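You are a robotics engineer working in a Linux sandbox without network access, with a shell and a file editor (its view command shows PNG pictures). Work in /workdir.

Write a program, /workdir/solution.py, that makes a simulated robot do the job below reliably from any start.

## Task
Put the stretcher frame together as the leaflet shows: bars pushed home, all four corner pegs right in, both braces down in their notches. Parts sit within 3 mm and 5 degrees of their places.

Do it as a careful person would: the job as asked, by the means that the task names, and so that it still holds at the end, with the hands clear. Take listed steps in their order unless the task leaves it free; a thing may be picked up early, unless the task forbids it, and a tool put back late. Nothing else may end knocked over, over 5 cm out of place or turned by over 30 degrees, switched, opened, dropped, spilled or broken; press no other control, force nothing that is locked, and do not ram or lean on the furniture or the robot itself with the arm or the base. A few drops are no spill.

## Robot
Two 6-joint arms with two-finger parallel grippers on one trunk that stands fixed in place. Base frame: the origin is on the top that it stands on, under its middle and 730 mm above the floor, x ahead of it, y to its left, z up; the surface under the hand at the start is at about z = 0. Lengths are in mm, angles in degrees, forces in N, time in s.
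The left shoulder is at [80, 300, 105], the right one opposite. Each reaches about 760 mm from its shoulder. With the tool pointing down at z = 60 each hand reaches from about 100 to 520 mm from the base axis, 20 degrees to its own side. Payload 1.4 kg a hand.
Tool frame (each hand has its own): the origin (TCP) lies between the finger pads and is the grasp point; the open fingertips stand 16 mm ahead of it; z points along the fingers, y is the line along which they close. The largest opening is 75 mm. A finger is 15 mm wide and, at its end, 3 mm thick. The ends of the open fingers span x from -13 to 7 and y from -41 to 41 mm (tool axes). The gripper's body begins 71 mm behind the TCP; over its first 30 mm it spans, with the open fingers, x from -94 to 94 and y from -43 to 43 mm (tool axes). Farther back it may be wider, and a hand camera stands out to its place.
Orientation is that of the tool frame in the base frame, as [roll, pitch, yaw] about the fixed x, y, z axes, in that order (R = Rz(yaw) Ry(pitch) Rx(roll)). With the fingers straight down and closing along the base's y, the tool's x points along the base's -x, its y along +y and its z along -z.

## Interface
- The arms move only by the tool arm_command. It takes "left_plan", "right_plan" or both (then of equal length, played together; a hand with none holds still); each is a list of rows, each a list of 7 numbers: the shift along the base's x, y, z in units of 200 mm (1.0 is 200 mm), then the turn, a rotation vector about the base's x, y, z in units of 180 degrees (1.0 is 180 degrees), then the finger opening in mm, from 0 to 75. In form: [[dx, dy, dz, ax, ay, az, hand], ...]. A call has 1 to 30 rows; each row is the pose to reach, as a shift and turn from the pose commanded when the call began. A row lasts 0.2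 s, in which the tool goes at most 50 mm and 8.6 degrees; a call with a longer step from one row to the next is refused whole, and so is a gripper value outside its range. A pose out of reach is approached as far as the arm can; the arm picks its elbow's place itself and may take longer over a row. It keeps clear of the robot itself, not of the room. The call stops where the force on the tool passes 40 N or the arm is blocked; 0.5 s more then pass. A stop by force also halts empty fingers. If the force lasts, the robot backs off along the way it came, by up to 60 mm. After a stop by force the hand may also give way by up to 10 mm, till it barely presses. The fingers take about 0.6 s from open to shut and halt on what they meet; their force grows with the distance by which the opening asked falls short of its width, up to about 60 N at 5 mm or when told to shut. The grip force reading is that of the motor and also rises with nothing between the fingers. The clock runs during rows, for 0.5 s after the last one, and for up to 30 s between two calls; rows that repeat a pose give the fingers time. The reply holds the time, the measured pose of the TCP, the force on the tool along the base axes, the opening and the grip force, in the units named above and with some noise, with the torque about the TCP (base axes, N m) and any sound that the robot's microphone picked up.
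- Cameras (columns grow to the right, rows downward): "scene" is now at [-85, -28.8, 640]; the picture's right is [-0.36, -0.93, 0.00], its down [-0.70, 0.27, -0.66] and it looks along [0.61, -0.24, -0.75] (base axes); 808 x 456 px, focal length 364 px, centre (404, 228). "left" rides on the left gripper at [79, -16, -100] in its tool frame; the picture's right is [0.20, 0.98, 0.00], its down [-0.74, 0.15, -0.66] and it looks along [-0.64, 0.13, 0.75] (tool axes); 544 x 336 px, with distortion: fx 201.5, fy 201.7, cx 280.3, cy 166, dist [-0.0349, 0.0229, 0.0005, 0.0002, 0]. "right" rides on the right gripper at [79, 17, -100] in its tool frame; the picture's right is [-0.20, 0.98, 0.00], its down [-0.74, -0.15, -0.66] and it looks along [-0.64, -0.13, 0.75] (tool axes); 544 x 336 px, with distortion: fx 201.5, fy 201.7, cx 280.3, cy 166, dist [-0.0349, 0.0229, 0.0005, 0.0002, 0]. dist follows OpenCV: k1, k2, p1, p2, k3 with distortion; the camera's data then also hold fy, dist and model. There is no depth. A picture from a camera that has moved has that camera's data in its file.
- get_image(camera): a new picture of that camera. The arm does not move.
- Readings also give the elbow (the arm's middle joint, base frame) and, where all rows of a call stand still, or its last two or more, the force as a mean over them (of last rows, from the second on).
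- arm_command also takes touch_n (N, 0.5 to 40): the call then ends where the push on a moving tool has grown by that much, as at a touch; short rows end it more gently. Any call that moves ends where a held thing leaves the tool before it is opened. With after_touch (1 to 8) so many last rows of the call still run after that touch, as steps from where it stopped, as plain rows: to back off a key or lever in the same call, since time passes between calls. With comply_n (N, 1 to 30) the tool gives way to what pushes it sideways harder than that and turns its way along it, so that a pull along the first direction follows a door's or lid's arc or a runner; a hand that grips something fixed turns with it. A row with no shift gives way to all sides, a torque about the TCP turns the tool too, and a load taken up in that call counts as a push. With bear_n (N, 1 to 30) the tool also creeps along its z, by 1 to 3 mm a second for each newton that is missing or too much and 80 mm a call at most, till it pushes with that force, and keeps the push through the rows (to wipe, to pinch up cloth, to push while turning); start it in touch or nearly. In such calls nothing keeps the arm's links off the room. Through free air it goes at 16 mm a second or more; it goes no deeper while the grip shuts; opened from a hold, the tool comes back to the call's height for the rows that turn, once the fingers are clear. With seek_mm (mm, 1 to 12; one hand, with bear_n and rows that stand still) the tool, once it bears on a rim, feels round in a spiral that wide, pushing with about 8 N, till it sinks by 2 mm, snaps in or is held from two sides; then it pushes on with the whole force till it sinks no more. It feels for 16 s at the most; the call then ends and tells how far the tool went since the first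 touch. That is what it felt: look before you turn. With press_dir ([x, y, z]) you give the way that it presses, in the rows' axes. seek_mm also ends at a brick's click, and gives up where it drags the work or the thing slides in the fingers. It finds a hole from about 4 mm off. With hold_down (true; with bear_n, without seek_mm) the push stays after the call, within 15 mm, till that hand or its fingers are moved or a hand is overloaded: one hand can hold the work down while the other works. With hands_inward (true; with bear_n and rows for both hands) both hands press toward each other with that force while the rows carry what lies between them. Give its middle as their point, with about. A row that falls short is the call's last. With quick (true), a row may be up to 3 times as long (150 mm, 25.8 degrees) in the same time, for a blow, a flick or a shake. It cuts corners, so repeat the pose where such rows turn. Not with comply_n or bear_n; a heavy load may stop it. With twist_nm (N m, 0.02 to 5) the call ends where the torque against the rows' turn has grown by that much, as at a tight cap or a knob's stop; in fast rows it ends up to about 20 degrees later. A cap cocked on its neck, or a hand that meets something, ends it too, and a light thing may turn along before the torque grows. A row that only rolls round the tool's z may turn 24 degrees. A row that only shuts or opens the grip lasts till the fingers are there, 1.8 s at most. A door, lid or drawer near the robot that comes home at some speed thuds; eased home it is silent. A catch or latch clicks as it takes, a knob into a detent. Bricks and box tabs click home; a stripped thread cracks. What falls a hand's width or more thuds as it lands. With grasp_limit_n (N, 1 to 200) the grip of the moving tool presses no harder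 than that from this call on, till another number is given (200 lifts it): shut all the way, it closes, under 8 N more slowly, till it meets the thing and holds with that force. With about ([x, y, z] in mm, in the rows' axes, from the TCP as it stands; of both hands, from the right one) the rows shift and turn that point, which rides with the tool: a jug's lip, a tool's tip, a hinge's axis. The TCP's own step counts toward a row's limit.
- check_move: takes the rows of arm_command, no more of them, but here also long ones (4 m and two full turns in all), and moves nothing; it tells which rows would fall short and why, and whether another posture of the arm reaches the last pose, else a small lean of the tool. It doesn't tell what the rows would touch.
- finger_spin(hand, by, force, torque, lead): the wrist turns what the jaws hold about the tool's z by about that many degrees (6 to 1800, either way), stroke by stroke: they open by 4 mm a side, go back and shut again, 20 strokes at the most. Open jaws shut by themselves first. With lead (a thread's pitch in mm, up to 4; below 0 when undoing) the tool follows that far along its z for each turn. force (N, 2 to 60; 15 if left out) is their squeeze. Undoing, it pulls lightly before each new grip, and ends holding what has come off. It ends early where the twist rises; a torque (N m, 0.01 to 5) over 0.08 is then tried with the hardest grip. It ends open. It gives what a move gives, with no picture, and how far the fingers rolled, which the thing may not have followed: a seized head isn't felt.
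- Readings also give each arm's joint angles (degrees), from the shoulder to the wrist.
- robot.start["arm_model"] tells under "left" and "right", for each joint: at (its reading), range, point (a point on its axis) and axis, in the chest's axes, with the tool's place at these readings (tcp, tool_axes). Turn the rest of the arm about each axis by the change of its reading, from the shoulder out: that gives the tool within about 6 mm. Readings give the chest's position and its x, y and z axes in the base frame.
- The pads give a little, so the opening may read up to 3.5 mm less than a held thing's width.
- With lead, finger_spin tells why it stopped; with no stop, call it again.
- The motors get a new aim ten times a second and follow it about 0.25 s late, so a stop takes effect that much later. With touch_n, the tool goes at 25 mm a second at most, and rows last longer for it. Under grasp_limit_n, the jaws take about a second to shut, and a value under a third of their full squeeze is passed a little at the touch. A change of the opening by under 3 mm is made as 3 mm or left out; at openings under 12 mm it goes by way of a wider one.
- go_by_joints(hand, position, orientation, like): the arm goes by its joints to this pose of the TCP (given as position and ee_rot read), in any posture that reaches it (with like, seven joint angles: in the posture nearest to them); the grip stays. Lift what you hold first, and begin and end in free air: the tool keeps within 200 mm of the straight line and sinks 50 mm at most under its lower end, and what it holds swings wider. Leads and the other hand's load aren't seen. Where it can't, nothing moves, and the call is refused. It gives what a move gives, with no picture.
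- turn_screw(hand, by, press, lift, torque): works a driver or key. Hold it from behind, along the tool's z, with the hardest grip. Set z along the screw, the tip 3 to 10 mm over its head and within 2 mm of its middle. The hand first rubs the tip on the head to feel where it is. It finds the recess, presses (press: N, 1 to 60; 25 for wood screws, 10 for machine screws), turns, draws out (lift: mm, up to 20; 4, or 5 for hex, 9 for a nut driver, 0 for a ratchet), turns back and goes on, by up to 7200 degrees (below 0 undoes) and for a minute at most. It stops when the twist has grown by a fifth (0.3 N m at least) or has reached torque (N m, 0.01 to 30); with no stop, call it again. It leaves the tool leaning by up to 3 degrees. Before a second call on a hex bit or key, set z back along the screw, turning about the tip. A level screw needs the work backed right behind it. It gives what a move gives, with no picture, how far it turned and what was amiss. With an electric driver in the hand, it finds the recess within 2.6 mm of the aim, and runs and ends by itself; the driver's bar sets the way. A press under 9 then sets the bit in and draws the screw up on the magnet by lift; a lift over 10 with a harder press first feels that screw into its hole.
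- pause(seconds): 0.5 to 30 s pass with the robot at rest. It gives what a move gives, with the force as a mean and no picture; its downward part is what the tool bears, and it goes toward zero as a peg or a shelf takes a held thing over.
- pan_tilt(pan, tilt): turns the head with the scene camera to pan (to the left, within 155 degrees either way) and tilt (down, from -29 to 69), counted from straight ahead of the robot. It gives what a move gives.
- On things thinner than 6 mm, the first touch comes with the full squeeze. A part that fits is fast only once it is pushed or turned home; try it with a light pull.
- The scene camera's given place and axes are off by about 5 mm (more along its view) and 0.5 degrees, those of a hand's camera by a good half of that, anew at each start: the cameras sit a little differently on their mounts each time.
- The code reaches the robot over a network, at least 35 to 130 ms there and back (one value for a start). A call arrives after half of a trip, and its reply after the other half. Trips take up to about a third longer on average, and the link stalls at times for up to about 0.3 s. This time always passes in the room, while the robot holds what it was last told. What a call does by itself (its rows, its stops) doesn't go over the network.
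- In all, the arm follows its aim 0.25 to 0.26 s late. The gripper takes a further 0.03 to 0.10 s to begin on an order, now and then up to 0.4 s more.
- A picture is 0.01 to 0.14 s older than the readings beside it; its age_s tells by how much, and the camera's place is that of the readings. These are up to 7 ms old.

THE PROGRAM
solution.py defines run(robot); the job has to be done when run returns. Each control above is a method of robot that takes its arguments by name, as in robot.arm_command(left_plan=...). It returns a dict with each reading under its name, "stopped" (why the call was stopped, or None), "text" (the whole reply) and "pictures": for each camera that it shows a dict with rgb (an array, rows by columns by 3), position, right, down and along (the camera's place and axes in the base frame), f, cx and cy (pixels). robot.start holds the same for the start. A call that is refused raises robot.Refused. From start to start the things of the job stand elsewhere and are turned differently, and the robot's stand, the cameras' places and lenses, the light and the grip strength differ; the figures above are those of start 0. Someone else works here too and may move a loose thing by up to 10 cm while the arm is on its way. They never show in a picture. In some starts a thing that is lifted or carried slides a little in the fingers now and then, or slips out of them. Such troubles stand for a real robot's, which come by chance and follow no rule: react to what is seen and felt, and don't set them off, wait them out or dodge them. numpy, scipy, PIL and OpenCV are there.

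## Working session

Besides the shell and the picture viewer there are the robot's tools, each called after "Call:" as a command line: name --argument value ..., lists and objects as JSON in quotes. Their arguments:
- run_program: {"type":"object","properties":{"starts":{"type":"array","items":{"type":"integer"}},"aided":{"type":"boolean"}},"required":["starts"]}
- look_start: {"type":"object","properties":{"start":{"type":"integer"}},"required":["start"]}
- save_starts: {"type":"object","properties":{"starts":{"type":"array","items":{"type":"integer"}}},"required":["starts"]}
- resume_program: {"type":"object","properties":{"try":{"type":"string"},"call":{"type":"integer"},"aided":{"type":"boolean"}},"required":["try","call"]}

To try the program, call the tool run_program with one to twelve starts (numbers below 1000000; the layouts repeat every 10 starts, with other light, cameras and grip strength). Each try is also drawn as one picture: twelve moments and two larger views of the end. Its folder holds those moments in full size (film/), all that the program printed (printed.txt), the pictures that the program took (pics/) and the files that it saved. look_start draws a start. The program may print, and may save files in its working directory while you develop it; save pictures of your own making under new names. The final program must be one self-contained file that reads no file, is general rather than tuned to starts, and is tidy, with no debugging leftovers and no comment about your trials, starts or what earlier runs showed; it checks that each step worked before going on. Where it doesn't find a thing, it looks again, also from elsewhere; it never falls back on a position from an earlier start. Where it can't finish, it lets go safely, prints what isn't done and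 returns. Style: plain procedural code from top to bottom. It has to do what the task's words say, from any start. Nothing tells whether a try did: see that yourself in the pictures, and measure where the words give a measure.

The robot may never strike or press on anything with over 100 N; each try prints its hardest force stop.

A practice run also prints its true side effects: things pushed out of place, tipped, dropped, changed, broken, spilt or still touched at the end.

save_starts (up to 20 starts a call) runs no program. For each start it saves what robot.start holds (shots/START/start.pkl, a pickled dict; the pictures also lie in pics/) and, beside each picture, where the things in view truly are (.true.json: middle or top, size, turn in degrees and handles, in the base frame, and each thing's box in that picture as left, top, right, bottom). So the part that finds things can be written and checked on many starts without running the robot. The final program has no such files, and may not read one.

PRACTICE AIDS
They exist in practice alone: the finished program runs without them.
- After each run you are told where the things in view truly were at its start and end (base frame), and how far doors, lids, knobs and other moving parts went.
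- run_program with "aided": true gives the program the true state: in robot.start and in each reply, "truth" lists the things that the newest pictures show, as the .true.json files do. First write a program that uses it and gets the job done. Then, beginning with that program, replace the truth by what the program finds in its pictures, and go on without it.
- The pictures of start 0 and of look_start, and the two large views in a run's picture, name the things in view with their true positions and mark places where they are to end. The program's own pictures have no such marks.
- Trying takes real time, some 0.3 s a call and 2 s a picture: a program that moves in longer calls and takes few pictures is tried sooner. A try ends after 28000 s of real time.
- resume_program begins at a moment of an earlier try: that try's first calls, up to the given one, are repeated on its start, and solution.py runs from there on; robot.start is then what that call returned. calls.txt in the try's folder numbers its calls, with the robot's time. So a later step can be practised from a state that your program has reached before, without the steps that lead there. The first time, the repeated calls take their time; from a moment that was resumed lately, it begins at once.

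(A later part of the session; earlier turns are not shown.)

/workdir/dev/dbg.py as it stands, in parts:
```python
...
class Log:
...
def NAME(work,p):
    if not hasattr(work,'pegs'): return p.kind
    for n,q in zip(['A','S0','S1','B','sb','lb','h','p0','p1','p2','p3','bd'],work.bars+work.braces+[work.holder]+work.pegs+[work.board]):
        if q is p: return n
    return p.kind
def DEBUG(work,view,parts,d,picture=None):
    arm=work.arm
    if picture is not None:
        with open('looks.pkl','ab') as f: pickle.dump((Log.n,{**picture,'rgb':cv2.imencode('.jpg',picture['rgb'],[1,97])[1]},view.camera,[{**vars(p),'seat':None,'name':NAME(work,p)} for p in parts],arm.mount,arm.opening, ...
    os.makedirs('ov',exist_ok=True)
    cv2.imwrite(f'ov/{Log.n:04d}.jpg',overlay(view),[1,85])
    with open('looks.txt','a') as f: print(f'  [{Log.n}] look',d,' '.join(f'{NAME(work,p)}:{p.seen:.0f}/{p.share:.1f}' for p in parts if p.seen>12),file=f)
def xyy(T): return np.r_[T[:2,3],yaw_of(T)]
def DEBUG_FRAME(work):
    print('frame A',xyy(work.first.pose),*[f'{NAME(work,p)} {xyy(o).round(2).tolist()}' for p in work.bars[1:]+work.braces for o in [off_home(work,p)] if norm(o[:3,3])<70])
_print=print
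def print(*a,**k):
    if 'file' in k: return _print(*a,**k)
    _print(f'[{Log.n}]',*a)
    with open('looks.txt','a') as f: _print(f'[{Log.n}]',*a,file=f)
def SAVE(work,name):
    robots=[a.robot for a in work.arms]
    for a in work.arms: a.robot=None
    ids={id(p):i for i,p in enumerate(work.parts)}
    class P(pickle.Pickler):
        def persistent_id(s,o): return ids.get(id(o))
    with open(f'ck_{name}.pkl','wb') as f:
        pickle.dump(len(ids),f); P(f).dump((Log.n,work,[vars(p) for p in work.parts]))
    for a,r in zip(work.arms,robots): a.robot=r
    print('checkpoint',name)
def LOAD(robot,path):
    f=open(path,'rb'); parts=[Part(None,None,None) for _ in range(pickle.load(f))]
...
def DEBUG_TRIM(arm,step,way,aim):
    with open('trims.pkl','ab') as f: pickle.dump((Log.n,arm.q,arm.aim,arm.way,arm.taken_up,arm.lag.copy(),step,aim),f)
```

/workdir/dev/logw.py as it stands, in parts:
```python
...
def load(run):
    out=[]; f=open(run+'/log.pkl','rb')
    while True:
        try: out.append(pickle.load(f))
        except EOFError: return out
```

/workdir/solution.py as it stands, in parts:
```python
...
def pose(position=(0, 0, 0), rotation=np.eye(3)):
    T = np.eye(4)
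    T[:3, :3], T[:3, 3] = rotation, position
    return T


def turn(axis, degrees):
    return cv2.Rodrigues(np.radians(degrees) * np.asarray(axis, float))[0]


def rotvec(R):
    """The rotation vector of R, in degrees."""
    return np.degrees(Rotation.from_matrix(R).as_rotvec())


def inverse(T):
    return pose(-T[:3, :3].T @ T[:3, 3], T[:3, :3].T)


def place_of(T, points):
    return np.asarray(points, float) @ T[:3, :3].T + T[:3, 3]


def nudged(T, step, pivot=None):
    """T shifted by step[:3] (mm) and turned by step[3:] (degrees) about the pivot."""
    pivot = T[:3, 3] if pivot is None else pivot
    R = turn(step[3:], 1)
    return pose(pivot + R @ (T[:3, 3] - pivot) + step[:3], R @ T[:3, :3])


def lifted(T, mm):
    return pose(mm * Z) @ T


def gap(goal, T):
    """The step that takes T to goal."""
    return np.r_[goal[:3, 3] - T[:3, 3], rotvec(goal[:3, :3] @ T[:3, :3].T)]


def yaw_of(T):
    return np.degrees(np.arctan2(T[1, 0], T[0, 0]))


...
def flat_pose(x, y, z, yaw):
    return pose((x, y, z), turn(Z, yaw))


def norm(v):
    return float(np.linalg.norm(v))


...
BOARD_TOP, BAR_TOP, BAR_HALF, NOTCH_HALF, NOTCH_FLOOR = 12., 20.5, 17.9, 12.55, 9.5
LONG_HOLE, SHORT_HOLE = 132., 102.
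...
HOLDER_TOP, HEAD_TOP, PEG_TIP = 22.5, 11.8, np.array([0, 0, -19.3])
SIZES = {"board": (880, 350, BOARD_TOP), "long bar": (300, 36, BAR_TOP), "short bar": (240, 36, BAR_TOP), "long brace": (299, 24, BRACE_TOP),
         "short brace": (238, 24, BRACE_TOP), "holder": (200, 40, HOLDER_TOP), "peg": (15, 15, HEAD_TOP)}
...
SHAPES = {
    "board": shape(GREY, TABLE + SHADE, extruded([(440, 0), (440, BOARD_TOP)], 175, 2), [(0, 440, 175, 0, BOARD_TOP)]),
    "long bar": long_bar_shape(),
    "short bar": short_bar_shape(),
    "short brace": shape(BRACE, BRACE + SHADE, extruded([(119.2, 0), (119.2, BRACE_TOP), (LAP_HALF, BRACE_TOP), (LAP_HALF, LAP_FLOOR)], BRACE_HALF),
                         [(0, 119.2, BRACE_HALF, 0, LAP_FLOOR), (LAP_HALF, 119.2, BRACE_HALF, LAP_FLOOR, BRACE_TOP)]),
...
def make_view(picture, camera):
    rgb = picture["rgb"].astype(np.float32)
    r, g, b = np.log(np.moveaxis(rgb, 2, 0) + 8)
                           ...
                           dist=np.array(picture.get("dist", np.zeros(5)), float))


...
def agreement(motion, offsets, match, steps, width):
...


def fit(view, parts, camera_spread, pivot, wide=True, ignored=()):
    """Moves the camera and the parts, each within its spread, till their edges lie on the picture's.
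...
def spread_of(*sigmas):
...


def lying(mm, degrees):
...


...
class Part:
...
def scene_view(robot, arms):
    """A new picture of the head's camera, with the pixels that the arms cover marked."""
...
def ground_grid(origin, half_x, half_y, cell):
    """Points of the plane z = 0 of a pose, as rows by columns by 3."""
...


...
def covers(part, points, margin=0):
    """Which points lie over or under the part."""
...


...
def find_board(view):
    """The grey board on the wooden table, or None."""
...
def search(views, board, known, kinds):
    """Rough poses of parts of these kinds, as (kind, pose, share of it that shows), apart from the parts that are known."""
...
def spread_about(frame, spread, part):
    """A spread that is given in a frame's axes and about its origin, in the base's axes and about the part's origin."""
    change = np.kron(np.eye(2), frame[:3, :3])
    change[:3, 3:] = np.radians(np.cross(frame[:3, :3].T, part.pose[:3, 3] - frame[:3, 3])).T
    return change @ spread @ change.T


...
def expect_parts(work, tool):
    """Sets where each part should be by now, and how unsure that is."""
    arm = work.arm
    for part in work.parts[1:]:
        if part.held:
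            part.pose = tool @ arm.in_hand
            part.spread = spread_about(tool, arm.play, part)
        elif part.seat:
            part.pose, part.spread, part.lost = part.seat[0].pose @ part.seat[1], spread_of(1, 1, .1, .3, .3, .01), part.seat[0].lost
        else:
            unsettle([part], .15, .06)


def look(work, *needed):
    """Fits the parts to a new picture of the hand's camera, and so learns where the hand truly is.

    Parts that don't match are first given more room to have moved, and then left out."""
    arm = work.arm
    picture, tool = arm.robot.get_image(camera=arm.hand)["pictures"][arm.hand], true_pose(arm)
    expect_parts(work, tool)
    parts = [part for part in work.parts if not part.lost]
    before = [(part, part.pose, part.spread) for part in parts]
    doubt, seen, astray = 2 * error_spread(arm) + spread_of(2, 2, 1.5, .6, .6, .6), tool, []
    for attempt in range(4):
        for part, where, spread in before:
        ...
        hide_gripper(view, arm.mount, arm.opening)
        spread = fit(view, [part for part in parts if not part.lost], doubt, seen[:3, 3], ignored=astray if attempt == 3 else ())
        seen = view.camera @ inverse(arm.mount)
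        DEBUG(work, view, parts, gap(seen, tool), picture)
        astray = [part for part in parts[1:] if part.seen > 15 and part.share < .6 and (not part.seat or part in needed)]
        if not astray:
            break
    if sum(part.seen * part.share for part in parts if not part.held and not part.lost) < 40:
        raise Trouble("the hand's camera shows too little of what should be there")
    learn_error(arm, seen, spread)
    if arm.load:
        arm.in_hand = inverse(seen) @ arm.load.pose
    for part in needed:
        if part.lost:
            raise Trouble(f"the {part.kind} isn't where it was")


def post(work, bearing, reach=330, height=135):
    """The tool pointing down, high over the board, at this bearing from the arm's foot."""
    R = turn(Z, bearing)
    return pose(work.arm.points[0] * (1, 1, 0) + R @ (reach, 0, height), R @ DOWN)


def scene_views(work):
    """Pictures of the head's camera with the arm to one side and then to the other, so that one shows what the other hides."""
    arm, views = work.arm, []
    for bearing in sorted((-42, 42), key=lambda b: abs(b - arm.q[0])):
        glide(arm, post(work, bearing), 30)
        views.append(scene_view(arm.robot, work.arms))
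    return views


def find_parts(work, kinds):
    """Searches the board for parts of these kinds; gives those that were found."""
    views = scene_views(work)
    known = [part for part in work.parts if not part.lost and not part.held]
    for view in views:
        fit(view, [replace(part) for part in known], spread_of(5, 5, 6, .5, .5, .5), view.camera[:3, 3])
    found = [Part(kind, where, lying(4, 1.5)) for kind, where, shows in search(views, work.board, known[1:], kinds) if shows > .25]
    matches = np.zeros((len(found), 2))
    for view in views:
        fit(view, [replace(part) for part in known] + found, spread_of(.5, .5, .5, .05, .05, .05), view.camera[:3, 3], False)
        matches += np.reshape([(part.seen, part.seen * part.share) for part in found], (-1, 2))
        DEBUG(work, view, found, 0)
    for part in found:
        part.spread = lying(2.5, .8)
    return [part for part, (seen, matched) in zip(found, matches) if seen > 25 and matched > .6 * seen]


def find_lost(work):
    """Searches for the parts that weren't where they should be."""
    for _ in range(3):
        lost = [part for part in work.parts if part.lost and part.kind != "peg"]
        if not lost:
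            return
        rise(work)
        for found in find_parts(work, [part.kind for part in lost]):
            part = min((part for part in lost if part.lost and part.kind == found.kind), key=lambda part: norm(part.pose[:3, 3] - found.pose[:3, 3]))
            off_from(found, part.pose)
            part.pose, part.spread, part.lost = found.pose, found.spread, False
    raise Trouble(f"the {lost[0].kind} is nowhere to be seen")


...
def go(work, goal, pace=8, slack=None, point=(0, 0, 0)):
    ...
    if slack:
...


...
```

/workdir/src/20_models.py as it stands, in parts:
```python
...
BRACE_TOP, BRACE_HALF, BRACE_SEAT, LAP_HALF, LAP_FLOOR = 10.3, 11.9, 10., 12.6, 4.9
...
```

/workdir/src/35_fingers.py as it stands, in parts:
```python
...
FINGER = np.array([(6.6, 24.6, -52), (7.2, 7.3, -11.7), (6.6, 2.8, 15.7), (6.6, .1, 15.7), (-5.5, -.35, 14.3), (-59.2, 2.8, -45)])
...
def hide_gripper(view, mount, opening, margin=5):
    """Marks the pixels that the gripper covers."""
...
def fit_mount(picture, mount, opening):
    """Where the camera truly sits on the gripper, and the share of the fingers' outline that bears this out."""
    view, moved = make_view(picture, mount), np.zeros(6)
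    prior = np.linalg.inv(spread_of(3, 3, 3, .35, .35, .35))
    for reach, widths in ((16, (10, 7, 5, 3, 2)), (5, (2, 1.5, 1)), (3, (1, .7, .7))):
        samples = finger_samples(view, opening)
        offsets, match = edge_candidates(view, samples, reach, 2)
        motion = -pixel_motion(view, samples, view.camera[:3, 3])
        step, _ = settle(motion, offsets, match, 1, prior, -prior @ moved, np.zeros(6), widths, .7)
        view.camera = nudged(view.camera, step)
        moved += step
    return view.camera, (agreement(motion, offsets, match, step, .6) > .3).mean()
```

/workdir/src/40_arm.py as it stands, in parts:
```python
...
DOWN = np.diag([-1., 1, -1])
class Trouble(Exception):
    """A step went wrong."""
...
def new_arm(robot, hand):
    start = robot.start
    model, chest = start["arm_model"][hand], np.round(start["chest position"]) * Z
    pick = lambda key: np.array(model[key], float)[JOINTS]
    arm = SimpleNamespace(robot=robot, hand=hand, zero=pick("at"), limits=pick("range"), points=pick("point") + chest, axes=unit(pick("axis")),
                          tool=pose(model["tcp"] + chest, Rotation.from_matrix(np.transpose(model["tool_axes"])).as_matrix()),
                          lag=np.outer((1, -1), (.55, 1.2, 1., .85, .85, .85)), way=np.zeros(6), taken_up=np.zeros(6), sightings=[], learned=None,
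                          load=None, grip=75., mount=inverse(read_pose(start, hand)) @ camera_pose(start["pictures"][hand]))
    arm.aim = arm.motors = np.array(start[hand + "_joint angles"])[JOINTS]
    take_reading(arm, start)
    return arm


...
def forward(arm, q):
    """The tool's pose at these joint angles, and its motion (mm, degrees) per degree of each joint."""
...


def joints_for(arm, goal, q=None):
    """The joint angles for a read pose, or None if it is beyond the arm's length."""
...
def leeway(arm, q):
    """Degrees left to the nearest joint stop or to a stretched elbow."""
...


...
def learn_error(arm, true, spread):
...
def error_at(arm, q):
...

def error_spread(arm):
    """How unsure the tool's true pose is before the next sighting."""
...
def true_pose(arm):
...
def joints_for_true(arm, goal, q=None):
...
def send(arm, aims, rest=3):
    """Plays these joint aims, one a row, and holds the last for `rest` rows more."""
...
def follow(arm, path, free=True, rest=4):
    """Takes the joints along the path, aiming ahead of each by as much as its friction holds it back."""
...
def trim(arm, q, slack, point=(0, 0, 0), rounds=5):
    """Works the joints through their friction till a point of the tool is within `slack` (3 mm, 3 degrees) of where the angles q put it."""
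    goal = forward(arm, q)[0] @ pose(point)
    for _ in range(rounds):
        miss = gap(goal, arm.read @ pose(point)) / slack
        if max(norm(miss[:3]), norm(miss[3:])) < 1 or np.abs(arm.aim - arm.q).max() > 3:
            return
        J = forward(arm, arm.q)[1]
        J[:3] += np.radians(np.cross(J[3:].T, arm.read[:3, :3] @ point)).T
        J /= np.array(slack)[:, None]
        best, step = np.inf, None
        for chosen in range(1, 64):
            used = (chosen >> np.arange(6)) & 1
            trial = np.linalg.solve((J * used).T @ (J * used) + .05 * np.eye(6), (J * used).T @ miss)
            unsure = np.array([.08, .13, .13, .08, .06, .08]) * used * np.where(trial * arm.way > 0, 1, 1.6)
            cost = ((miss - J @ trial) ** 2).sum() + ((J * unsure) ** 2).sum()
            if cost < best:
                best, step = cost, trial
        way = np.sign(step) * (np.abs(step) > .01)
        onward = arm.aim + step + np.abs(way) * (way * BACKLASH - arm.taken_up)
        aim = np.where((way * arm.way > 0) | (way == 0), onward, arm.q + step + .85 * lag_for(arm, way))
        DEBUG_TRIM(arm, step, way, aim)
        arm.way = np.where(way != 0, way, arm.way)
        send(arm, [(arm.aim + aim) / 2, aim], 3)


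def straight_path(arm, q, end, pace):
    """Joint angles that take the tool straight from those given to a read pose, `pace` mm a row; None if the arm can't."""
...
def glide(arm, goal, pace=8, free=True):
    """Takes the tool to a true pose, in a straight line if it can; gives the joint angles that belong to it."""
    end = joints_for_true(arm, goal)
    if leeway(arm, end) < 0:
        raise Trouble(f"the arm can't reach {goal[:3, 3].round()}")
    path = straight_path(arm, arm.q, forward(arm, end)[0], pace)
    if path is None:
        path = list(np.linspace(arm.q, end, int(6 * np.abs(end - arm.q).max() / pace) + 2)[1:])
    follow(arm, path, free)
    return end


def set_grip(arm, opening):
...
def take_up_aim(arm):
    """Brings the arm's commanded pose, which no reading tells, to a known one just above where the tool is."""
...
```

```bash
cd /workdir && cat > src/50_look.py <<'E'


# ---------------------------------------------------------------- keeping track of the parts

def spread_about(frame, spread, part):
    """A spread that is given in a frame's axes and about its origin, in the base's axes and about the part's origin."""
    change = np.kron(np.eye(2), frame[:3, :3])
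    change[:3, 3:] = np.radians(np.cross(frame[:3, :3].T, part.pose[:3, 3] - frame[:3, 3])).T
    return change @ spread @ change.T


def unsettle(parts, mm, degrees):
    for part in parts:
        part.spread = part.spread + lying(mm, degrees)


def expect_parts(work, tool):
    """Sets where each part should be by now, and how unsure that is."""
    arm = work.arm
    for part in work.parts[1:]:
        if part.held:
            part.pose, part.spread = tool @ arm.in_hand, spread_about(tool, arm.play, part)
        elif part.seat:
            part.pose, part.spread, part.lost = part.seat[0].pose @ part.seat[1], spread_of(1, 1, .1, .3, .3, .01), part.seat[0].lost
        else:
            unsettle([part], .15, .06)


def hand_view(arm, picture, tool):
    view = make_view(picture, tool @ arm.mount)
    hide_gripper(view, arm.mount, arm.opening)
    return view


def look(work, *needed):
    """Fits the parts to a new picture of the hand's camera, and so learns where the hand truly is.

    Parts that don't match are first given more room to have moved, and then left out."""
    arm = work.arm
    picture, tool = arm.robot.get_image(camera=arm.hand)["pictures"][arm.hand], true_pose(arm)
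    expect_parts(work, tool)
    parts = [part for part in work.parts if not part.lost]
    before = [(part, part.pose, part.spread) for part in parts]
    doubt, seen, astray = 2 * error_spread(arm) + spread_of(2, 2, 1.5, .6, .6, .6), tool, []
    for attempt in range(4):
        for part, where, spread in before:
            part.pose, part.spread = seen @ arm.in_hand if part.held else where, spread
        for part in astray:
            if attempt == 2:
                part.spread = part.spread + (spread_about(seen, spread_of(5, .3, 4, .5, 8, .5), part) if part.held else lying(7, 3))
            if attempt == 3:
                part.lost = not part.held and (part in needed or part.seen > 60 and part.share < .3)
        view = hand_view(arm, picture, seen)
        spread = fit(view, [part for part in parts if not part.lost], doubt, seen[:3, 3], ignored=astray if attempt == 3 else ())
        seen = view.camera @ inverse(arm.mount)
        DEBUG(work, view, parts, gap(seen, tool), picture)
        astray = [part for part in parts[1:] if part.seen > 15 and part.share < .6 and (not part.seat or part in needed)]
        if not astray:
            break
    if sum(part.seen * part.share for part in parts if not part.held and not part.lost) < 40:
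        raise Trouble("the hand's camera shows too little of what should be there")
    learn_error(arm, seen, spread)
    if arm.load:
        arm.in_hand = inverse(seen) @ arm.load.pose
    for part in needed:
        if part.lost:
            if part.seat and not part.seat[0].lost:
                part.seat = None
            raise Trouble(f"the {part.kind} isn't where it was")


def post(work, bearing, reach=330, height=135):
    """The tool pointing down, high over the board, at this bearing from the arm's foot."""
    R = turn(Z, bearing)
    return pose(work.arm.points[0] * (1, 1, 0) + R @ (reach, 0, height), R @ DOWN)


def survey(work, attempt):
    """Pictures of the head's camera with the arm to one side and then to the other, so that one shows what the other hides.

    Later attempts turn the head, put the arm elsewhere and use the hand's camera too."""
    arm, views = work.arm, []
    if attempt:
        x, y, _ = work.board.pose[:3, 3]
        arm.robot.pan_tilt(pan=float(np.degrees(np.arctan2(y, x + 85)) + 12 * (-1) ** attempt), tilt=50.)
    for bearing in sorted([(-42, 42), (-30, 0, 55), (-55, -10, 30)][attempt % 3], reverse=bool(arm.q[0] > 0)):
        glide(arm, post(work, bearing), 30)
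        views.append(scene_view(arm.robot, work.arms))
        if attempt and arm.learned and not arm.load:
            views.append(hand_view(arm, arm.robot.get_image(camera=arm.hand)["pictures"][arm.hand], true_pose(arm)))
    return views


def find_parts(work, kinds, attempt):
    """Searches the board for parts of these kinds; gives those that were found."""
    views = survey(work, attempt)
    known = [part for part in work.parts if not part.lost and not part.held]
    for view in views:
        fit(view, [replace(part) for part in known], spread_of(5, 5, 6, .5, .5, .5), view.camera[:3, 3])
    found = [Part(kind, where, lying(4, 1.5)) for kind, where, shows in search(views, work.board, known[1:], kinds) if shows > .25]
    matches = np.zeros((len(found), 2))
    for view in views:
        fit(view, [replace(part) for part in known] + found, spread_of(.5, .5, .5, .05, .05, .05), view.camera[:3, 3], False)
        matches += np.reshape([(part.seen, part.seen * part.share) for part in found], (-1, 2))
        DEBUG(work, view, found, 0)
    for part in found:
        part.spread = lying(2.5, .8)
    return [part for part, (seen, matched) in zip(found, matches) if seen > 25 and matched > .6 * seen]


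def find_lost(work):
    """Searches for the parts that weren't where they should be."""
    for attempt in range(4):
        lost = [part for part in work.parts if part.lost and part.kind != "peg"]
        if not lost:
            return
        if attempt == 3:
            raise Trouble(f"the {lost[0].kind} is nowhere to be seen")
        rise(work)
        for found in find_parts(work, [part.kind for part in lost], attempt):
            part = min((part for part in lost if part.lost and part.kind == found.kind), key=lambda part: norm(part.pose[:3, 3] - found.pose[:3, 3]))
            off_from(found, part.pose)
            DEBUG_NOTE("found", NAME(work, part), xyy(part.pose), "->", xyy(found.pose))
            part.pose, part.spread, part.lost = found.pose, found.spread, False
E
cat > src/60_hand.py <<'E'


# ---------------------------------------------------------------- taking, setting down and pushing

ROUGH, FINE = (1.5, 1.5, 1.2, 1, 1, 1), (.7, .7, .7, .5, .5, .3)
CLEAR = BOARD_TOP + 48  # what is this high passes over everything
HALF_TURN = pose(rotation=turn(Z, 180))
ELBOW_BENDS = (48, 36, 0)  # the straighter the elbow, the less finely the arm moves


def grasp_pose(along, tilt, tips):
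    """The tool on a part, its camera toward the part's -x, leaning by `tilt`, with the fingertips `tips` over the part's underside."""
    R = turn(Y, -tilt) @ DOWN
    tip = FINGER[3:5] @ R.T
    return pose((along - tip[:, 0].mean(), 0, tips - tip[:, 2].min()), R)


def reach_to(arm, *poses, bend=0):
    """The least leeway that the joints have in these true poses, with the elbow bent by so much at least."""
    least = np.inf
    for T in poses:
        q = joints_for_true(arm, T)
        least = min(least, leeway(arm, q) if q is None or q[2] > bend else -1)
        if least < 0:
            break
    return least


def can_carry(arm, pick, place, lift, bend):
    """Whether the tool reaches both poses and can cross from one to the other, `lift` higher, in a straight line."""
    over = lifted(pick, lift), lifted(place, lift)
    if reach_to(arm, pick, place, bend=bend) < 1.5 or reach_to(arm, *over) < 1.5:
        return False
    return straight_path(arm, joints_for_true(arm, over[0]), forward(arm, joints_for_true(arm, over[1]))[0], 60) is not None


def high_over(arm, tool):
    """The tool's pose lifted till it and its load pass over everything, or as far as the arm can."""
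    points = place_of(tool, FINGER[3:5])
    if arm.load:
        points = np.vstack([points, place_of(tool @ arm.in_hand, SHAPES[arm.load.kind].edges[:, :3])])
    lifts = np.linspace(max(CLEAR - points[:, 2].min(), 0), 0, 17)
    return lifted(tool, next((mm for mm in lifts if reach_to(arm, lifted(tool, mm)) > 1), 0))


def rise(work):
    here = true_pose(work.arm)
    high = high_over(work.arm, here)
    if high[2, 3] > here[2, 3] + 4:
        glide(work.arm, high, 4 if work.arm.load else 8)


def travel(work, goal, opening=None):
    """Rises, crosses over everything and stops over the goal."""
    rise(work)
    if opening is not None:
        work.arm.grip = float(opening)
    glide(work.arm, high_over(work.arm, goal), 25)


def servo(work, aim, needed, slack, point=(0, 0, 0)):
    """Brings the tool to the pose that `aim` gives for the parts as last seen; looks and corrects till it is within the slack."""
    arm = work.arm
    for _ in range(4):
        if norm(gap(aim(), true_pose(arm))[:3]) > 3:
            glide(arm, aim(), 6)
        q = joints_for_true(arm, aim(), arm.q)
        if q is not None:
            trim(arm, q, slack, point)
        look(work, *needed)
        miss = gap(aim() @ pose(point), true_pose(arm) @ pose(point)) / slack
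        if max(norm(miss[:3]), norm(miss[3:])) < 1.3:
            return
    if norm(miss[:3] * slack[:3]) > 4:
        raise Trouble("the hand doesn't get to where it should")


def approach(work, aim, needed, opening, over, slack):
    """Brings the hand down to the pose that `aim` gives, with a stop `over` mm above it; the needed parts are watched on the way."""
    travel(work, aim(), opening)
    look(work, *needed)
    servo(work, lambda: lifted(aim(), over), needed, ROUGH)
    glide(work.arm, lifted(aim(), over / 2), 5)
    look(work, *needed)
    servo(work, aim, needed, slack)


def pick_up(work, part, grasp):
    arm, (_, width, height) = work.arm, SIZES[part.kind]
    needed = [part.seat[0], part] if part.seat else [part]
    approach(work, lambda: part.pose @ grasp, needed, width + 22, height + 3, FINE if part.kind == "peg" else ROUGH)
    set_grip(arm, 0)
    if abs(arm.opening + 1.5 - width) > 4:
        grasped = arm.opening
        set_grip(arm, width + 22)
        part.lost = True
        raise Trouble(f"the fingers shut to {grasped} mm, not on the {part.kind}")
    arm.load, part.held, part.seat, arm.in_hand = part, True, None, inverse(true_pose(arm)) @ part.pose
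    arm.play = spread_of(.3, .5, .3, .5, 1, .1) if part.kind == "peg" else spread_of(.5, 1, .3, 1, .3, 1)
    look(work)


def sink(work, mm):
    """Lowers the hand slowly and straight from where it is."""
    glide(work.arm, lifted(true_pose(work.arm), -mm), 1.5, False)


def wriggle(arm, goal, pivot, sway, twist, rows=24):
    """Takes the tool slowly to a true pose, swaying in circles and twisting about the upright through a point of it."""
    begin, q, path = arm.read, arm.q, []
    step = gap(nudged(goal, -error_at(arm, q)), begin)
    for k in range(1, rows + 1):
        centre, fade = nudged(begin, step * min(1, 1.4 * k / rows)), min(1, k / 2, (rows - k) / 3)
        swing = np.array([sway * np.cos(k * np.pi / 4), sway * np.sin(k * np.pi / 4), 0, 0, 0, twist * np.sin(k * np.pi / 6)])
        q = joints_for(arm, nudged(centre, fade * swing, place_of(centre, pivot)), q)
        if q is None:
            raise Trouble("the arm is at the end of its reach")
        path.append(q)
    follow(arm, path, False)


def work_in(arm, goal, pivot, sway, twist):
    """Wriggles what the hand holds down into its seat, in strokes so short that it never presses hard; gives how high it stays."""
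    above, stalls = lambda: true_pose(arm)[2, 3] - goal[2, 3], 0
    while stalls < 2 and (before := above()) > .3:
        wriggle(arm, lifted(goal, max(before - 5, -1.5)), pivot, sway, twist)
        stalls = 0 if before - above() > .8 else stalls + 1
        DEBUG_STROKE(above(), arm.force)
    return above()


def let_go(work):
    """Stops pressing and opens the fingers off what they hold, which is taken to stand where it is."""
    arm, part = work.arm, work.arm.load
    send(arm, [arm.motors], 1)
    part.pose, arm.way = true_pose(arm) @ arm.in_hand, np.zeros(6)
    arm.load, part.held = None, False
    set_grip(arm, SIZES[part.kind][1] + 16)


def lay_flat(part, height=BOARD_TOP):
    part.pose, part.spread = flat_pose(*part.pose[:2, 3], height, yaw_of(part.pose)), lying(1.5, .7)


def overlap(part, other, margin=0):
    """Whether the parts come within the margin of each other, seen from above."""
    length, width, _ = SIZES[other.kind]
    return covers(part, ground_grid(other.pose, length / 2 - 1, width / 2 - 1, 5), margin).any()


def fingers_fit(work, part, along):
    """Whether the open fingers find room beside the part."""
    half = SIZES[part.kind][1] / 2
    points = place_of(part.pose, [(along + x, s * (half + y), 0) for x in (-12, 0, 12) for y in (8, 17) for s in (-1, 1)])
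    return not any(covers(other, points, 1).any() for other in work.parts[1:] if other is not part and not other.lost)


def plan_carry(work, part, goal, best, lift):
    """A grasp on the part, the nearer to `best` along it the better, and the way round in which it can then go to the goal; or None."""
    arm = work.arm
    if part.held:
        ways = [way for way in (np.eye(4), HALF_TURN) if reach_to(arm, goal @ way @ inverse(arm.in_hand)) > 0]
        return (None, max(ways, key=lambda way: (goal @ way)[:3, 0] @ part.pose[:3, 0])) if ways else None
    end = min(SIZES[part.kind][0] / 2 - 35, 115) - 15 * (part.kind == "short bar")
    alongs = [s * a for a in np.linspace(26, end, 5) for s in (-1, 1)] + [best]
    options = sorted((abs(along - best) + 1.5 * abs(tilt) + 40 * rank, along, tilt, bend)
                     for along in alongs for tilt in range(-20, 41, 10) for rank, bend in enumerate(ELBOW_BENDS))
    for _, along, tilt, bend in options:
        for flip in (np.eye(4), HALF_TURN):
            grasp = flip @ grasp_pose(along, tilt, 2.5 if "brace" in part.kind else 4)
            for way in (flip, flip @ HALF_TURN):
                if fingers_fit(work, part, along * flip[0, 0]) and can_carry(arm, part.pose @ grasp, goal @ way @ grasp, lift, bend):
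                    return grasp, way
    return None


def take(work, part, goal, best, lift):
    """Takes the part, unless it is in the hand; gives the way round in which it is to go to the goal."""
    plan = plan_carry(work, part, goal, best, lift)
    if plan is None:
        raise Trouble(f"the hand can't take the {part.kind} to its place")
    if not part.held:
        pick_up(work, part, plan[0])
    return plan[1]


def bring(work, aim, needed):
    """Lifts the part in the hand and carries it over the pose that `aim` gives."""
    rise(work)
    look(work)
    travel(work, aim(0))
    look(work, *needed)


def set_down(work, goal, needed):
    """Sets the part in the hand down on the board, at the pose that `goal` gives."""
    arm, part = work.arm, work.arm.load
    aim = lambda mm: lifted(goal(), mm) @ inverse(arm.in_hand)
    bring(work, aim, needed)
    servo(work, lambda: aim(24), needed, ROUGH)
    servo(work, lambda: aim(3), needed, FINE, arm.in_hand[:3, 3])
    sink(work, part.pose[2, 3] - goal()[2, 3] + .5)
    let_go(work)
    lay_flat(part)
    rise(work)
    look(work, *needed, part)


def push_pose(tilt, tips, face):
    """The tool with the fingers' fronts against the plane x = 0, of a face this high, to push toward -x."""
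    tool = grasp_pose(0, tilt, tips)
    front = place_of(tool, np.linspace(FINGER[2], FINGER[1], 60))
    return pose((-front[front[:, 2] <= face, 0].min(), 0, 0)) @ tool


def push(work, part, contact, distance, opening=70, tips=4, room=5):
    """Slides a part by so far with the fingers' fronts; `contact` gives the pose on its face whose -x is the way to go."""
    arm = work.arm
    for tilt in range(0, 41, 5):
        tool = push_pose(tilt, tips, BAR_TOP)
        aim = lambda mm: contact() @ pose((-mm, 0, 0)) @ tool
        if reach_to(arm, lifted(aim(-room), BAR_TOP + 12 - tips), aim(-room), aim(distance)) > 1.5:
            break
    else:
        raise Trouble(f"the hand can't get behind the {part.kind}")
    approach(work, lambda: aim(-room), [part], opening, BAR_TOP + 3 - tips, (.8, .8, 1, .7, .7, .2))
    end, back, way = aim(distance), aim(distance - room), -contact()[:3, 0]
    glide(arm, end, 2.5, False)
    glide(arm, back, 3, False)
    part.pose = pose(max(distance - 2, 0) * way) @ part.pose
    rise(work)
E
cat > src/70_job.py <<'E'


# ---------------------------------------------------------------- the frame as it stands
# The frame's axes are those of the first long bar: x along it, y toward the second one.

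PEG_SOCKETS = (-75, -25, 25, 75)
TENON = 36  # how far a bar slides to get home


def bearing_of(arm, place):
    return np.degrees(np.arctan2(*(place - arm.points[0])[1::-1]))


def home_of(work, part):
    return work.first.pose @ part.home


def off_from(part, goal):
    """The part's pose in the goal's frame; it is the same end for end, so the nearer way round is taken."""
    if part.pose[:3, 0] @ goal[:3, 0] < 0:
        part.pose = part.pose @ HALF_TURN
    return inverse(goal) @ part.pose


def off_home(work, part):
    return off_from(part, home_of(work, part))


def at_home(work, part, mm):
    off = off_home(work, part)
    return not part.lost and not part.held and norm(off[:3, 3]) < mm and norm(rotvec(off[:3, :3])) < 3


def peg_in(work, part, x):
    """The peg that stands in this hole of the part, or None."""
    return next((peg for peg in work.pegs if peg.seat and peg.seat[0] is part and peg.seat[1][0, 3] == x), None)


def pegged(work, bar, side):
    """Whether the corner of this long and this short bar has its peg right in."""
    peg = peg_in(work, bar, side.home[0, 3])
    return peg is not None and peg.seat[1][2, 3] == BAR_TOP


def joined(work, bar):
    return any(bar in corner and pegged(work, *corner) for corner in work.corners) or at_home(work, bar, 5)


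def holes_of(work, bar, side):
    """The places of a corner's hole in the long bar and of that in the short bar's tenon, both at the height of the bars' top."""
    return place_of(bar.pose, (side.home[0, 3], 0, BAR_TOP)), place_of(side.pose, (bar.home[1, 3] - SHORT_HOLE, 0, BAR_TOP))


def joint_gap(work, bar, side):
    """How far the tenon is out of the slot sideways, and how far its shoulder stands off."""
    top, tenon = holes_of(work, bar, side)
    return (tenon - top) @ work.first.pose[:3, :2] * np.sign((side.home[0, 3], SHORT_HOLE - bar.home[1, 3]))


def look_over(work, *needed):
    """Looks at the frame from two places above it."""
    for x in sorted((-50, 50), key=lambda x: norm(place_of(work.first.pose, (x, 0, 0)) - work.arm.read[:3, 3])):
        rise(work)
        work.arm.grip = 12.
        glide(work.arm, work.first.pose @ flat_pose(x, 45, 105, 90) @ pose(rotation=DOWN), 25)
        look(work, work.first, *needed)
    DEBUG_FRAME(work)


# ---------------------------------------------------------------- the bars

def carry(work, part, goal, needed, best=-26):
    """Takes a bar or brace to the pose on the board that `goal` gives."""
    tenons_in = part in work.bars[1:] and not part.held and any(overlap(part, bar) for bar in work.bars[:3] if bar is not part)
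    way = take(work, part, goal(), best, 30)
    if tenons_in and part.pose[2, 3] < BOARD_TOP + 3:
        glide(work.arm, pose((TENON + 4) * work.first.pose[:3, 1]) @ true_pose(work.arm), 3, False)
    set_down(work, lambda: goal() @ way, needed)


def put_aside(work, part):
    """Lays a bar or brace across the board beside the frame, where there is room."""
    spots = [work.board.pose @ flat_pose(s * x, 0, BOARD_TOP, 90) for x in range(220, 411, 10) for s in (-1, 1)]
    others = [other for other in work.parts[1:] if other is not part and not other.lost]
    for margin in (30, 20, 8):
        for spot in sorted(spots, key=lambda spot: norm(spot[:3, 3] - part.pose[:3, 3])):
            if not any(overlap(replace(part, pose=spot), other, margin) for other in others) and plan_carry(work, part, spot, -26, 30):
                return carry(work, part, lambda: spot, [])
    raise Trouble(f"there is no room to put the {part.kind} aside")


def make_room(work, part, *places):
    """Puts aside what lies loose where the part has to go."""
    for other in work.bars + work.braces:
        if other is not part and not joined(work, other) and any(overlap(replace(part, pose=place), other, 20) for place in places):
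            if part.held:
                put_aside(work, part)
            put_aside(work, other)


def first_bar_spot(work):
    """Along the board's near edge, near enough for the arm to reach the second long bar's place."""
    foot = place_of(inverse(work.board.pose), work.arm.points[0])
    return work.board.pose @ flat_pose(0, np.clip(foot[1] - 215, 125, 154), BOARD_TOP, 180)


def first_bar_laid(work):
    off = off_from(work.first, first_bar_spot(work))
    in_place = abs(off[0, 3]) < 25 and abs(off[1, 3]) < 12 and abs(off[2, 3]) < 2 and abs(yaw_of(off)) < 5
    return not work.first.held and (in_place or any(joined(work, side) for side in work.sides))


def lay_first_bar(work):
    make_room(work, work.first, first_bar_spot(work))
    carry(work, work.first, lambda: first_bar_spot(work), [])


def push_side(work, bar, along, way, distance, opening):
    """Pushes a short bar toward the frame's middle (way 1) or away from it (-1)."""
    side = -way * np.sign(bar.home[0, 3])
    square = lambda: pose(place_of(bar.pose, (along, side * BAR_HALF, 0)), home_of(work, bar)[:3, :3] @ turn(Z, side * 90))
    push(work, bar, square, distance, opening)
    unsettle(work.bars + work.braces, 1.5, .7)


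def fit_short_bar(work, bar):
    """Lays the bar before its slot and slides it home by its notch; its far end is left a little wide, to meet the second long bar."""
    side = -np.sign(bar.home[0, 3])
    before_slot = lambda: home_of(work, bar) @ flat_pose(TENON + 6, side * 1.8, 0, side * .3)
    make_room(work, bar, home_of(work, bar), before_slot())
    for _ in range(6):
        off = off_home(work, bar)
        near, far = side * place_of(off, [(-SHORT_HOLE, 0, 0), (SHORT_HOLE, 0, 0)])[:, 1]
        lined_up = -.8 < near < 6 and abs(far - near) < 6 and -2 < off[0, 3] < TENON + 20 and abs(off[2, 3]) < 2
        if bar.held or not lined_up:
            carry(work, bar, before_slot, [work.first], -68)
            continue
        if off[0, 3] > 1.5:
            square = lambda: pose(place_of(bar.pose, (-NOTCH_HALF, 0, 0)), home_of(work, bar)[:3, :3] @ turn(Z, side * .3))
            push(work, bar, square, off[0, 3] + 2, 20, NOTCH_FLOOR + 3, 2.8)
            unsettle([work.first, bar], 1.5, .6)
        elif far < .5:
            push_side(work, bar, 55, -1, 3 - far, 20)
        elif near + far > 5:
            push_side(work, bar, -30 if near > far else 30, 1, (near + far) / 2 - 1, 40)
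        else:
            return
        look_over(work, bar)
    raise Trouble("a short bar doesn't go home in the first long bar")


def push_second_bar(work, distance):
    bar = work.second
    square = lambda: pose(place_of(bar.pose, (0, BAR_HALF, 0)), work.first.pose[:3, :3] @ turn(Z, 90))
    push(work, bar, square, distance)
    unsettle(work.bars + work.braces, 1.5, .5)


def fit_second_bar(work):
    """Lays the bar before both tenons and slides it onto them."""
    bar = work.second
    middle = lambda: np.mean([place_of(inverse(work.first.pose) @ side.pose, (SHORT_HOLE, 0, 0))[0] for side in work.sides])
    before_tenons = lambda: home_of(work, bar) @ pose((middle(), TENON + 5, 0))
    make_room(work, bar, home_of(work, bar), before_tenons())
    for _ in range(5):
        off = off_home(work, bar)
        lined_up = abs(off[0, 3] - middle()) < 4 and abs(yaw_of(off)) < 3 and -3 < off[1, 3] < TENON + 20 and abs(off[2, 3]) < 2
        if bar.held or not lined_up:
            carry(work, bar, before_tenons, work.sides)
        elif off[1, 3] > 2:
            push_second_bar(work, off[1, 3] + 4)
            look_over(work, bar)
        else:
            return
    raise Trouble("the second long bar doesn't go home")


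def close_joints(work, most_skew):
    """Pushes the bars together where a joint gapes, and the frame square."""
    for _ in range(5):
        wide, drawn = np.reshape([joint_gap(work, *corner) for corner in work.corners], (2, 2, 2)).T
        skew = off_home(work, work.second)[0, 3]
        DEBUG_NOTE("gaps", wide.ravel(), drawn.ravel(), round(skew, 1))
        if wide.max() > 1.2:
            near, far = wide[wide.max(1).argmax()]
            push_side(work, work.sides[wide.max(1).argmax()], np.clip(20 * (far - near), -30, 30), 1, max(near, far) + 2.5, 60)
        elif abs(skew) > most_skew:
            push_side(work, work.sides[int(skew > 0)], 58, 1, .8 * abs(skew) + 1, 20)
        elif drawn.max() > 1.2 or drawn.sum(1).max() > 1.5:
            push_second_bar(work, drawn.sum(1).max() + 4)
        else:
            return
        look_over(work)


# ---------------------------------------------------------------- the pegs

def upright(arm, place):
    """The tool's pose that holds the peg in it upright at this place, the hand facing away from the arm's foot."""
    tool = inverse(arm.in_hand)
    return flat_pose(*place, bearing_of(arm, place) - np.degrees(np.arctan2(-tool[0, 1], tool[1, 1]))) @ tool


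def take_peg(work, peg, hole):
    arm = work.arm
    for bend in ELBOW_BENDS:
        for tilt in range(15, 39, 4):
            at = lambda place: flat_pose(*place, bearing_of(arm, place)) @ grasp_pose(2, tilt, 2)
            if can_carry(arm, at(peg.pose[:3, 3]), at(hole), 36, bend):
                DEBUG_NOTE("peg tilt", tilt, bend)
                return pick_up(work, peg, inverse(peg.pose) @ at(peg.pose[:3, 3]))
    raise Trouble("a peg is out of reach")


def stand_peg(work, part, x, aside=lambda: 0):
    """Twists the peg in the hand into a hole of the part; `aside` gives how far the hole's depth lies off its mouth."""
    arm, peg, top = work.arm, work.arm.load, SIZES[part.kind][2]
    mouth = lambda: place_of(part.pose, (x, 0, top))
    aim = lambda mm: upright(arm, mouth() + mm * Z - PEG_TIP)
    tip = lambda: place_of(true_pose(arm) @ arm.in_hand, PEG_TIP) - mouth()
    entered = lambda: norm(tip()[:2]) < 6 and tip()[2] < -3.5
    if norm(tip()[:2]) > 6:
        bring(work, aim, [part])
    for _ in range(6):
        if not entered():
            glide(arm, aim(5), 4)
            look(work, part)
            servo(work, lambda: aim(2.5), [part], (.6, .6, 1.2, 2, 2, 3), place_of(arm.in_hand, PEG_TIP))
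            DEBUG_NOTE("hover", tip())
            sink(work, tip()[2] + 4.5)
            DEBUG_STROKE(tip()[2] + 19.3, arm.force)
        proud = work_in(arm, upright(arm, mouth() + aside() / 2), place_of(arm.in_hand, PEG_TIP), 0, 9)
        DEBUG_NOTE("peg")
        if entered():
            break
    else:
        raise Trouble("a peg doesn't find its hole")
    let_go(work)
    peg.seat = (part, pose((x, 0, top + proud * (proud > 1.8))))
    unsettle(work.bars, 1, .4)
    rise(work)
    look(work, part, peg)


def fit_peg(work, bar, side):
    if not work.arm.load:
        look_over(work)
        close_joints(work, 3)
        spare = [peg for peg in work.pegs if peg.seat and peg.seat[0] is work.holder]
        peg = peg_in(work, bar, side.home[0, 3]) or min(spare, key=lambda peg: norm(peg.pose[:2, 3] - work.arm.points[0, :2]), default=None)
        if peg is None:
            raise Trouble("no peg is left in the holder")
        take_peg(work, peg, holes_of(work, bar, side)[0])
    stand_peg(work, bar, side.home[0, 3], lambda: np.diff(holes_of(work, bar, side), axis=0)[0])


# ---------------------------------------------------------------- the braces

def brace_goal(work, brace):
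    """Where a brace has to go: on the line between its two notches, with its lap where the other brace crosses."""
    short = brace.kind == "short brace"
    a, b = (bar.pose[:3, 3] for bar in ((work.first, work.second) if short else work.sides))
    line = flat_pose(*(a + b)[:2] / 2, BOARD_TOP + BRACE_SEAT, np.degrees(np.arctan2(b[1] - a[1], b[0] - a[0])))
    crossing = place_of(inverse(line), [part.pose[:3, 3] for part in (work.sides if short else work.braces[:1])]).mean(0)
    return line @ pose((crossing[0], 0 if short else np.clip(crossing[1] / 2, -.5, .5), 0))


def lay_brace(work, brace):
    """Sways a brace down into its notches; the short one is then shifted along till its lap lies in line with the short bars' notches."""
    arm, in_notches = work.arm, at_home(work, brace, 6)
    way = take(work, brace, brace_goal(work, brace), -45, 40)
    aim = lambda mm: lifted(brace_goal(work, brace) @ way, mm) @ inverse(arm.in_hand)
    if not in_notches:
        bring(work, aim, [])
    for attempt in range(4):
        if attempt or not in_notches:
            glide(arm, aim(15), 4)
            look(work)
            servo(work, lambda: aim(13), [], (.6, .6, 1, .6, .5, .25), arm.in_hand[:3, 3])
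            DEBUG_NOTE("hover", (place_of(inverse(brace_goal(work, brace) @ way) @ brace.pose, [(-110, 0, 0), (110, 0, 0)]) - [(-110, 0, 0), (110, 0, 0)]).ravel())
        high = work_in(arm, aim(0), arm.in_hand[:3, 3], .8, .45)
        unsettle(work.bars, 1, .4)
        DEBUG_NOTE(brace.kind)
        if high < 1.8:
            break
    else:
        raise Trouble(f"the {brace.kind} doesn't go down")
    if brace.kind == "short brace":
        look(work)
        servo(work, lambda: aim(1.5), [], (.35, 1.5, 1.5, 1, .6, .6), arm.in_hand[:3, 3])
        DEBUG_NOTE("along", off_from(replace(brace), brace_goal(work, brace))[:3, 3])
    let_go(work)
    lay_flat(brace, BOARD_TOP + BRACE_SEAT)
    look_over(work, brace)


def fit_brace(work, brace):
    if not brace.held:
        look_over(work)
        close_joints(work, 1.3)
    for _ in range(3):
        lay_brace(work, brace)
        DEBUG_NOTE("left at", off_from(brace, brace_goal(work, brace))[:3, 3])
        if brace.kind == "long brace" or abs(off_from(brace, brace_goal(work, brace))[0, 3]) < .7:
            return


def true_up(work):
    look_over(work)
    close_joints(work, 1.3)
E
cat > src/80_run.py <<'E'


# ---------------------------------------------------------------- the job

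def sight_board(robot, arms):
    for pan in (None, -30., 0., -60., 30., 60.):
        if pan is not None:
            robot.pan_tilt(pan=pan, tilt=48.)
        board = find_board(scene_view(robot, arms))
        if board:
            board.spread = lying(0, 0)
            return board
    raise Trouble("the work board is nowhere to be seen")


def start_work(robot):
    """Finds the board and the parts, and gives each part its place in the frame."""
    arms = [new_arm(robot, hand) for hand in ("left", "right")]
    board = sight_board(robot, arms)
    arm = min(arms, key=lambda a: norm(a.points[0] - board.pose[:3, 3]))
    arm.mount = fit_mount(robot.start["pictures"][arm.hand], arm.mount, arm.opening)
    work = SimpleNamespace(arm=arm, arms=arms, board=board, parts=[board])
    take_up_aim(arm)
    missing = ["long bar", "long bar", "short bar", "short bar", "long brace", "short brace", "holder"]
    for attempt in range(6):
        for part in find_parts(work, missing, attempt):
            work.parts.append(part)
            missing.remove(part.kind)
        if not missing:
            break
    else:
        raise Trouble(f"the {missing[0]} is nowhere to be seen")
    of_kind = lambda kind: [part for part in work.parts if part.kind == kind]
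    work.first, work.second = sorted(of_kind("long bar"), key=lambda bar: norm(bar.pose[:3, 3] - first_bar_spot(work)[:3, 3]))
    work.sides = sorted(of_kind("short bar"), key=lambda bar: -place_of(inverse(board.pose), bar.pose[:3, 3])[0])
    work.bars, work.braces, work.holder = [work.first, *work.sides, work.second], of_kind("short brace") + of_kind("long brace"), of_kind("holder")[0]
    work.corners = [(bar, side) for bar in (work.first, work.second) for side in work.sides]
    homes = [(0, 0, 0, 0), (-LONG_HOLE, SHORT_HOLE, 0, 90), (LONG_HOLE, SHORT_HOLE, 0, 90), (0, 2 * SHORT_HOLE, 0, 0),
             (0, SHORT_HOLE, BRACE_SEAT, 90), (0, SHORT_HOLE, BRACE_SEAT, 0)]
    for part, home in zip(work.bars + work.braces, homes):
        part.home = flat_pose(*home)
    sockets = [pose((x, 0, HOLDER_TOP)) for x in PEG_SOCKETS]
    work.pegs = [Part("peg", work.holder.pose @ socket, lying(1, 0), seat=(work.holder, socket)) for socket in sockets]
    work.parts += work.pegs
    return work


def get_bearings(work):
    """Sweeps the hand's camera over the board, to learn how far the arm's readings are off."""
    for bearing, reach in ((42, 330), (15, 270), (-15, 270), (-42, 330))[::1 if work.arm.q[0] > 0 else -1]:
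        glide(work.arm, post(work, bearing, reach), 30)
        look(work)


def steps_left(work):
    """The leaflet's steps that aren't done, in their order: what is amiss, the parts that the hand may hold for it, and the step."""
    steps = [] if first_bar_laid(work) else [("the first long bar isn't laid out", [work.first], lay_first_bar)]
    steps += [("a short bar isn't home", [bar], fit_short_bar, bar) for bar in work.sides if not joined(work, bar)]
    if not joined(work, work.second):
        steps.append(("the second long bar isn't home", [work.second], fit_second_bar))
    steps += [("a corner peg isn't in", work.pegs, fit_peg, *corner) for corner in work.corners if not pegged(work, *corner)]
    steps += [(f"the {brace.kind} isn't down", [brace], fit_brace, brace) for brace in work.braces if not at_home(work, brace, 4)]
    if not steps and not all(at_home(work, part, 2.3) for part in work.bars + work.braces):
        steps.append(("the frame isn't square", [], true_up))
    return steps


def empty_hand(work):
    if work.arm.load in work.pegs:
        stand_peg(work, work.holder, next(x for x in PEG_SOCKETS if not peg_in(work, work.holder, x)))
    elif work.arm.load:
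        put_aside(work, work.arm.load)


def recover(work):
    """After a mishap: backs off and looks for what has gone astray."""
    rise(work)
    take_up_aim(work.arm)
    find_lost(work)
    if not work.arm.load:
        get_bearings(work)


def assemble(work, mishaps):
    shaken = False
    for _ in range(40):
        try:
            if shaken:
                recover(work)
            elif not work.arm.learned:
                get_bearings(work)
            shaken = False
            find_lost(work)
            if not (steps := steps_left(work)):
                return
            DEBUG_STEP(work, steps[0][0])
            _, may_hold, step, *parts = steps[0]
            if work.arm.load not in may_hold:
                empty_hand(work)
            step(work, *parts)
        except (Trouble, work.arm.robot.Refused) as trouble:
            print("Trouble:", trouble)
            shaken, mishaps = True, mishaps - 1
            if mishaps < 0:
                return


def stand_back(work):
    """Leaves the hand empty and high above the board's side."""
    arm = work.arm
    for last_resort in (False, True):
        try:
            if not last_resort:
                empty_hand(work)
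            elif arm.load:
                sink(work, place_of(true_pose(arm) @ arm.in_hand, SHAPES[arm.load.kind].edges[:, :3])[:, 2].min() - BOARD_TOP - BAR_TOP)
                let_go(work)
            rise(work)
            glide(arm, post(work, -42, height=150), 25)
            return
        except (Trouble, arm.robot.Refused) as trouble:
            print("Trouble:", trouble)


def run(robot):
    try:
        work = start_work(robot)
    except (Trouble, robot.Refused) as trouble:
        print(f"Nothing is done: {trouble}.")
        return
    assemble(work, mishaps=12)
    stand_back(work)
    left = [amiss for amiss, *_ in steps_left(work)]
    print(f"Not done: {'; '.join(left)}." if left else "The frame is together.")
E
python3 - <<'E'
def sub(path, a, b, n=1):
    s=open(path).read(); assert s.count(a)>=1,(path,a); open(path,'w').write(s.replace(a,b) if n==0 else s.replace(a,b,n))
sub('src/35_fingers.py','''"""Where the camera truly sits on the gripper, and the share of the fingers' outline that bears this out."""''','''"""Where the camera truly sits on the gripper, by the fingers' outline in its picture."""''')
sub('src/35_fingers.py','return view.camera, (agreement(motion, offsets, match, step, .6) > .3).mean()','return view.camera')
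sub('src/40_arm.py','''in a straight line if it can; gives the joint angles that belong to it."""''','''in a straight line if it can."""''')
sub('src/40_arm.py','''    follow(arm, path, free)
    return end
''','''    follow(arm, path, free)
''')
sub('src/40_arm.py','''        DEBUG_TRIM(arm, step, way, aim)
''','')
E
cat >> dev/dbg.py <<'E'
STROKES=[]
def DEBUG_STROKE(h,f): STROKES.append(f'{h:.1f}({f[2]:.0f})')
def DEBUG_NOTE(*a):
    print(*a,*STROKES); STROKES.clear()
def DEBUG_STEP(work,name):
    with open('looks.txt','a') as f: _print(f'[{Log.n}] STEP',name,file=f)
    SAVE(work,str(Log.n))
E
python3 - <<'E'
def sub(path, a, b, n=1):
    s=open(path).read(); assert s.count(a)>=1,(path,a); open(path,'w').write(s.replace(a,b) if n==0 else s.replace(a,b,n))
sub('dev/dbg.py',"    print('checkpoint',name)\n","")
sub('dev/dbg.py',"""    _print(f'[{Log.n}]',*a)
""","""    if str(a[0]).startswith(('Trouble','Not','The frame','found')) or LOUD: _print(f'[{Log.n}]',*a)
""")
sub('dev/dbg.py',"_print=print","_print=print; LOUD=False")
E
cat > dev/e4.py <<'E'

_run=run
def run(robot):
    robot=Log(robot); _run(robot); robot.get_image(camera='scene')
E
./mk e4; python3 -m pyflakes solution.py 2>/dev/null
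```

```text
(no output)
```

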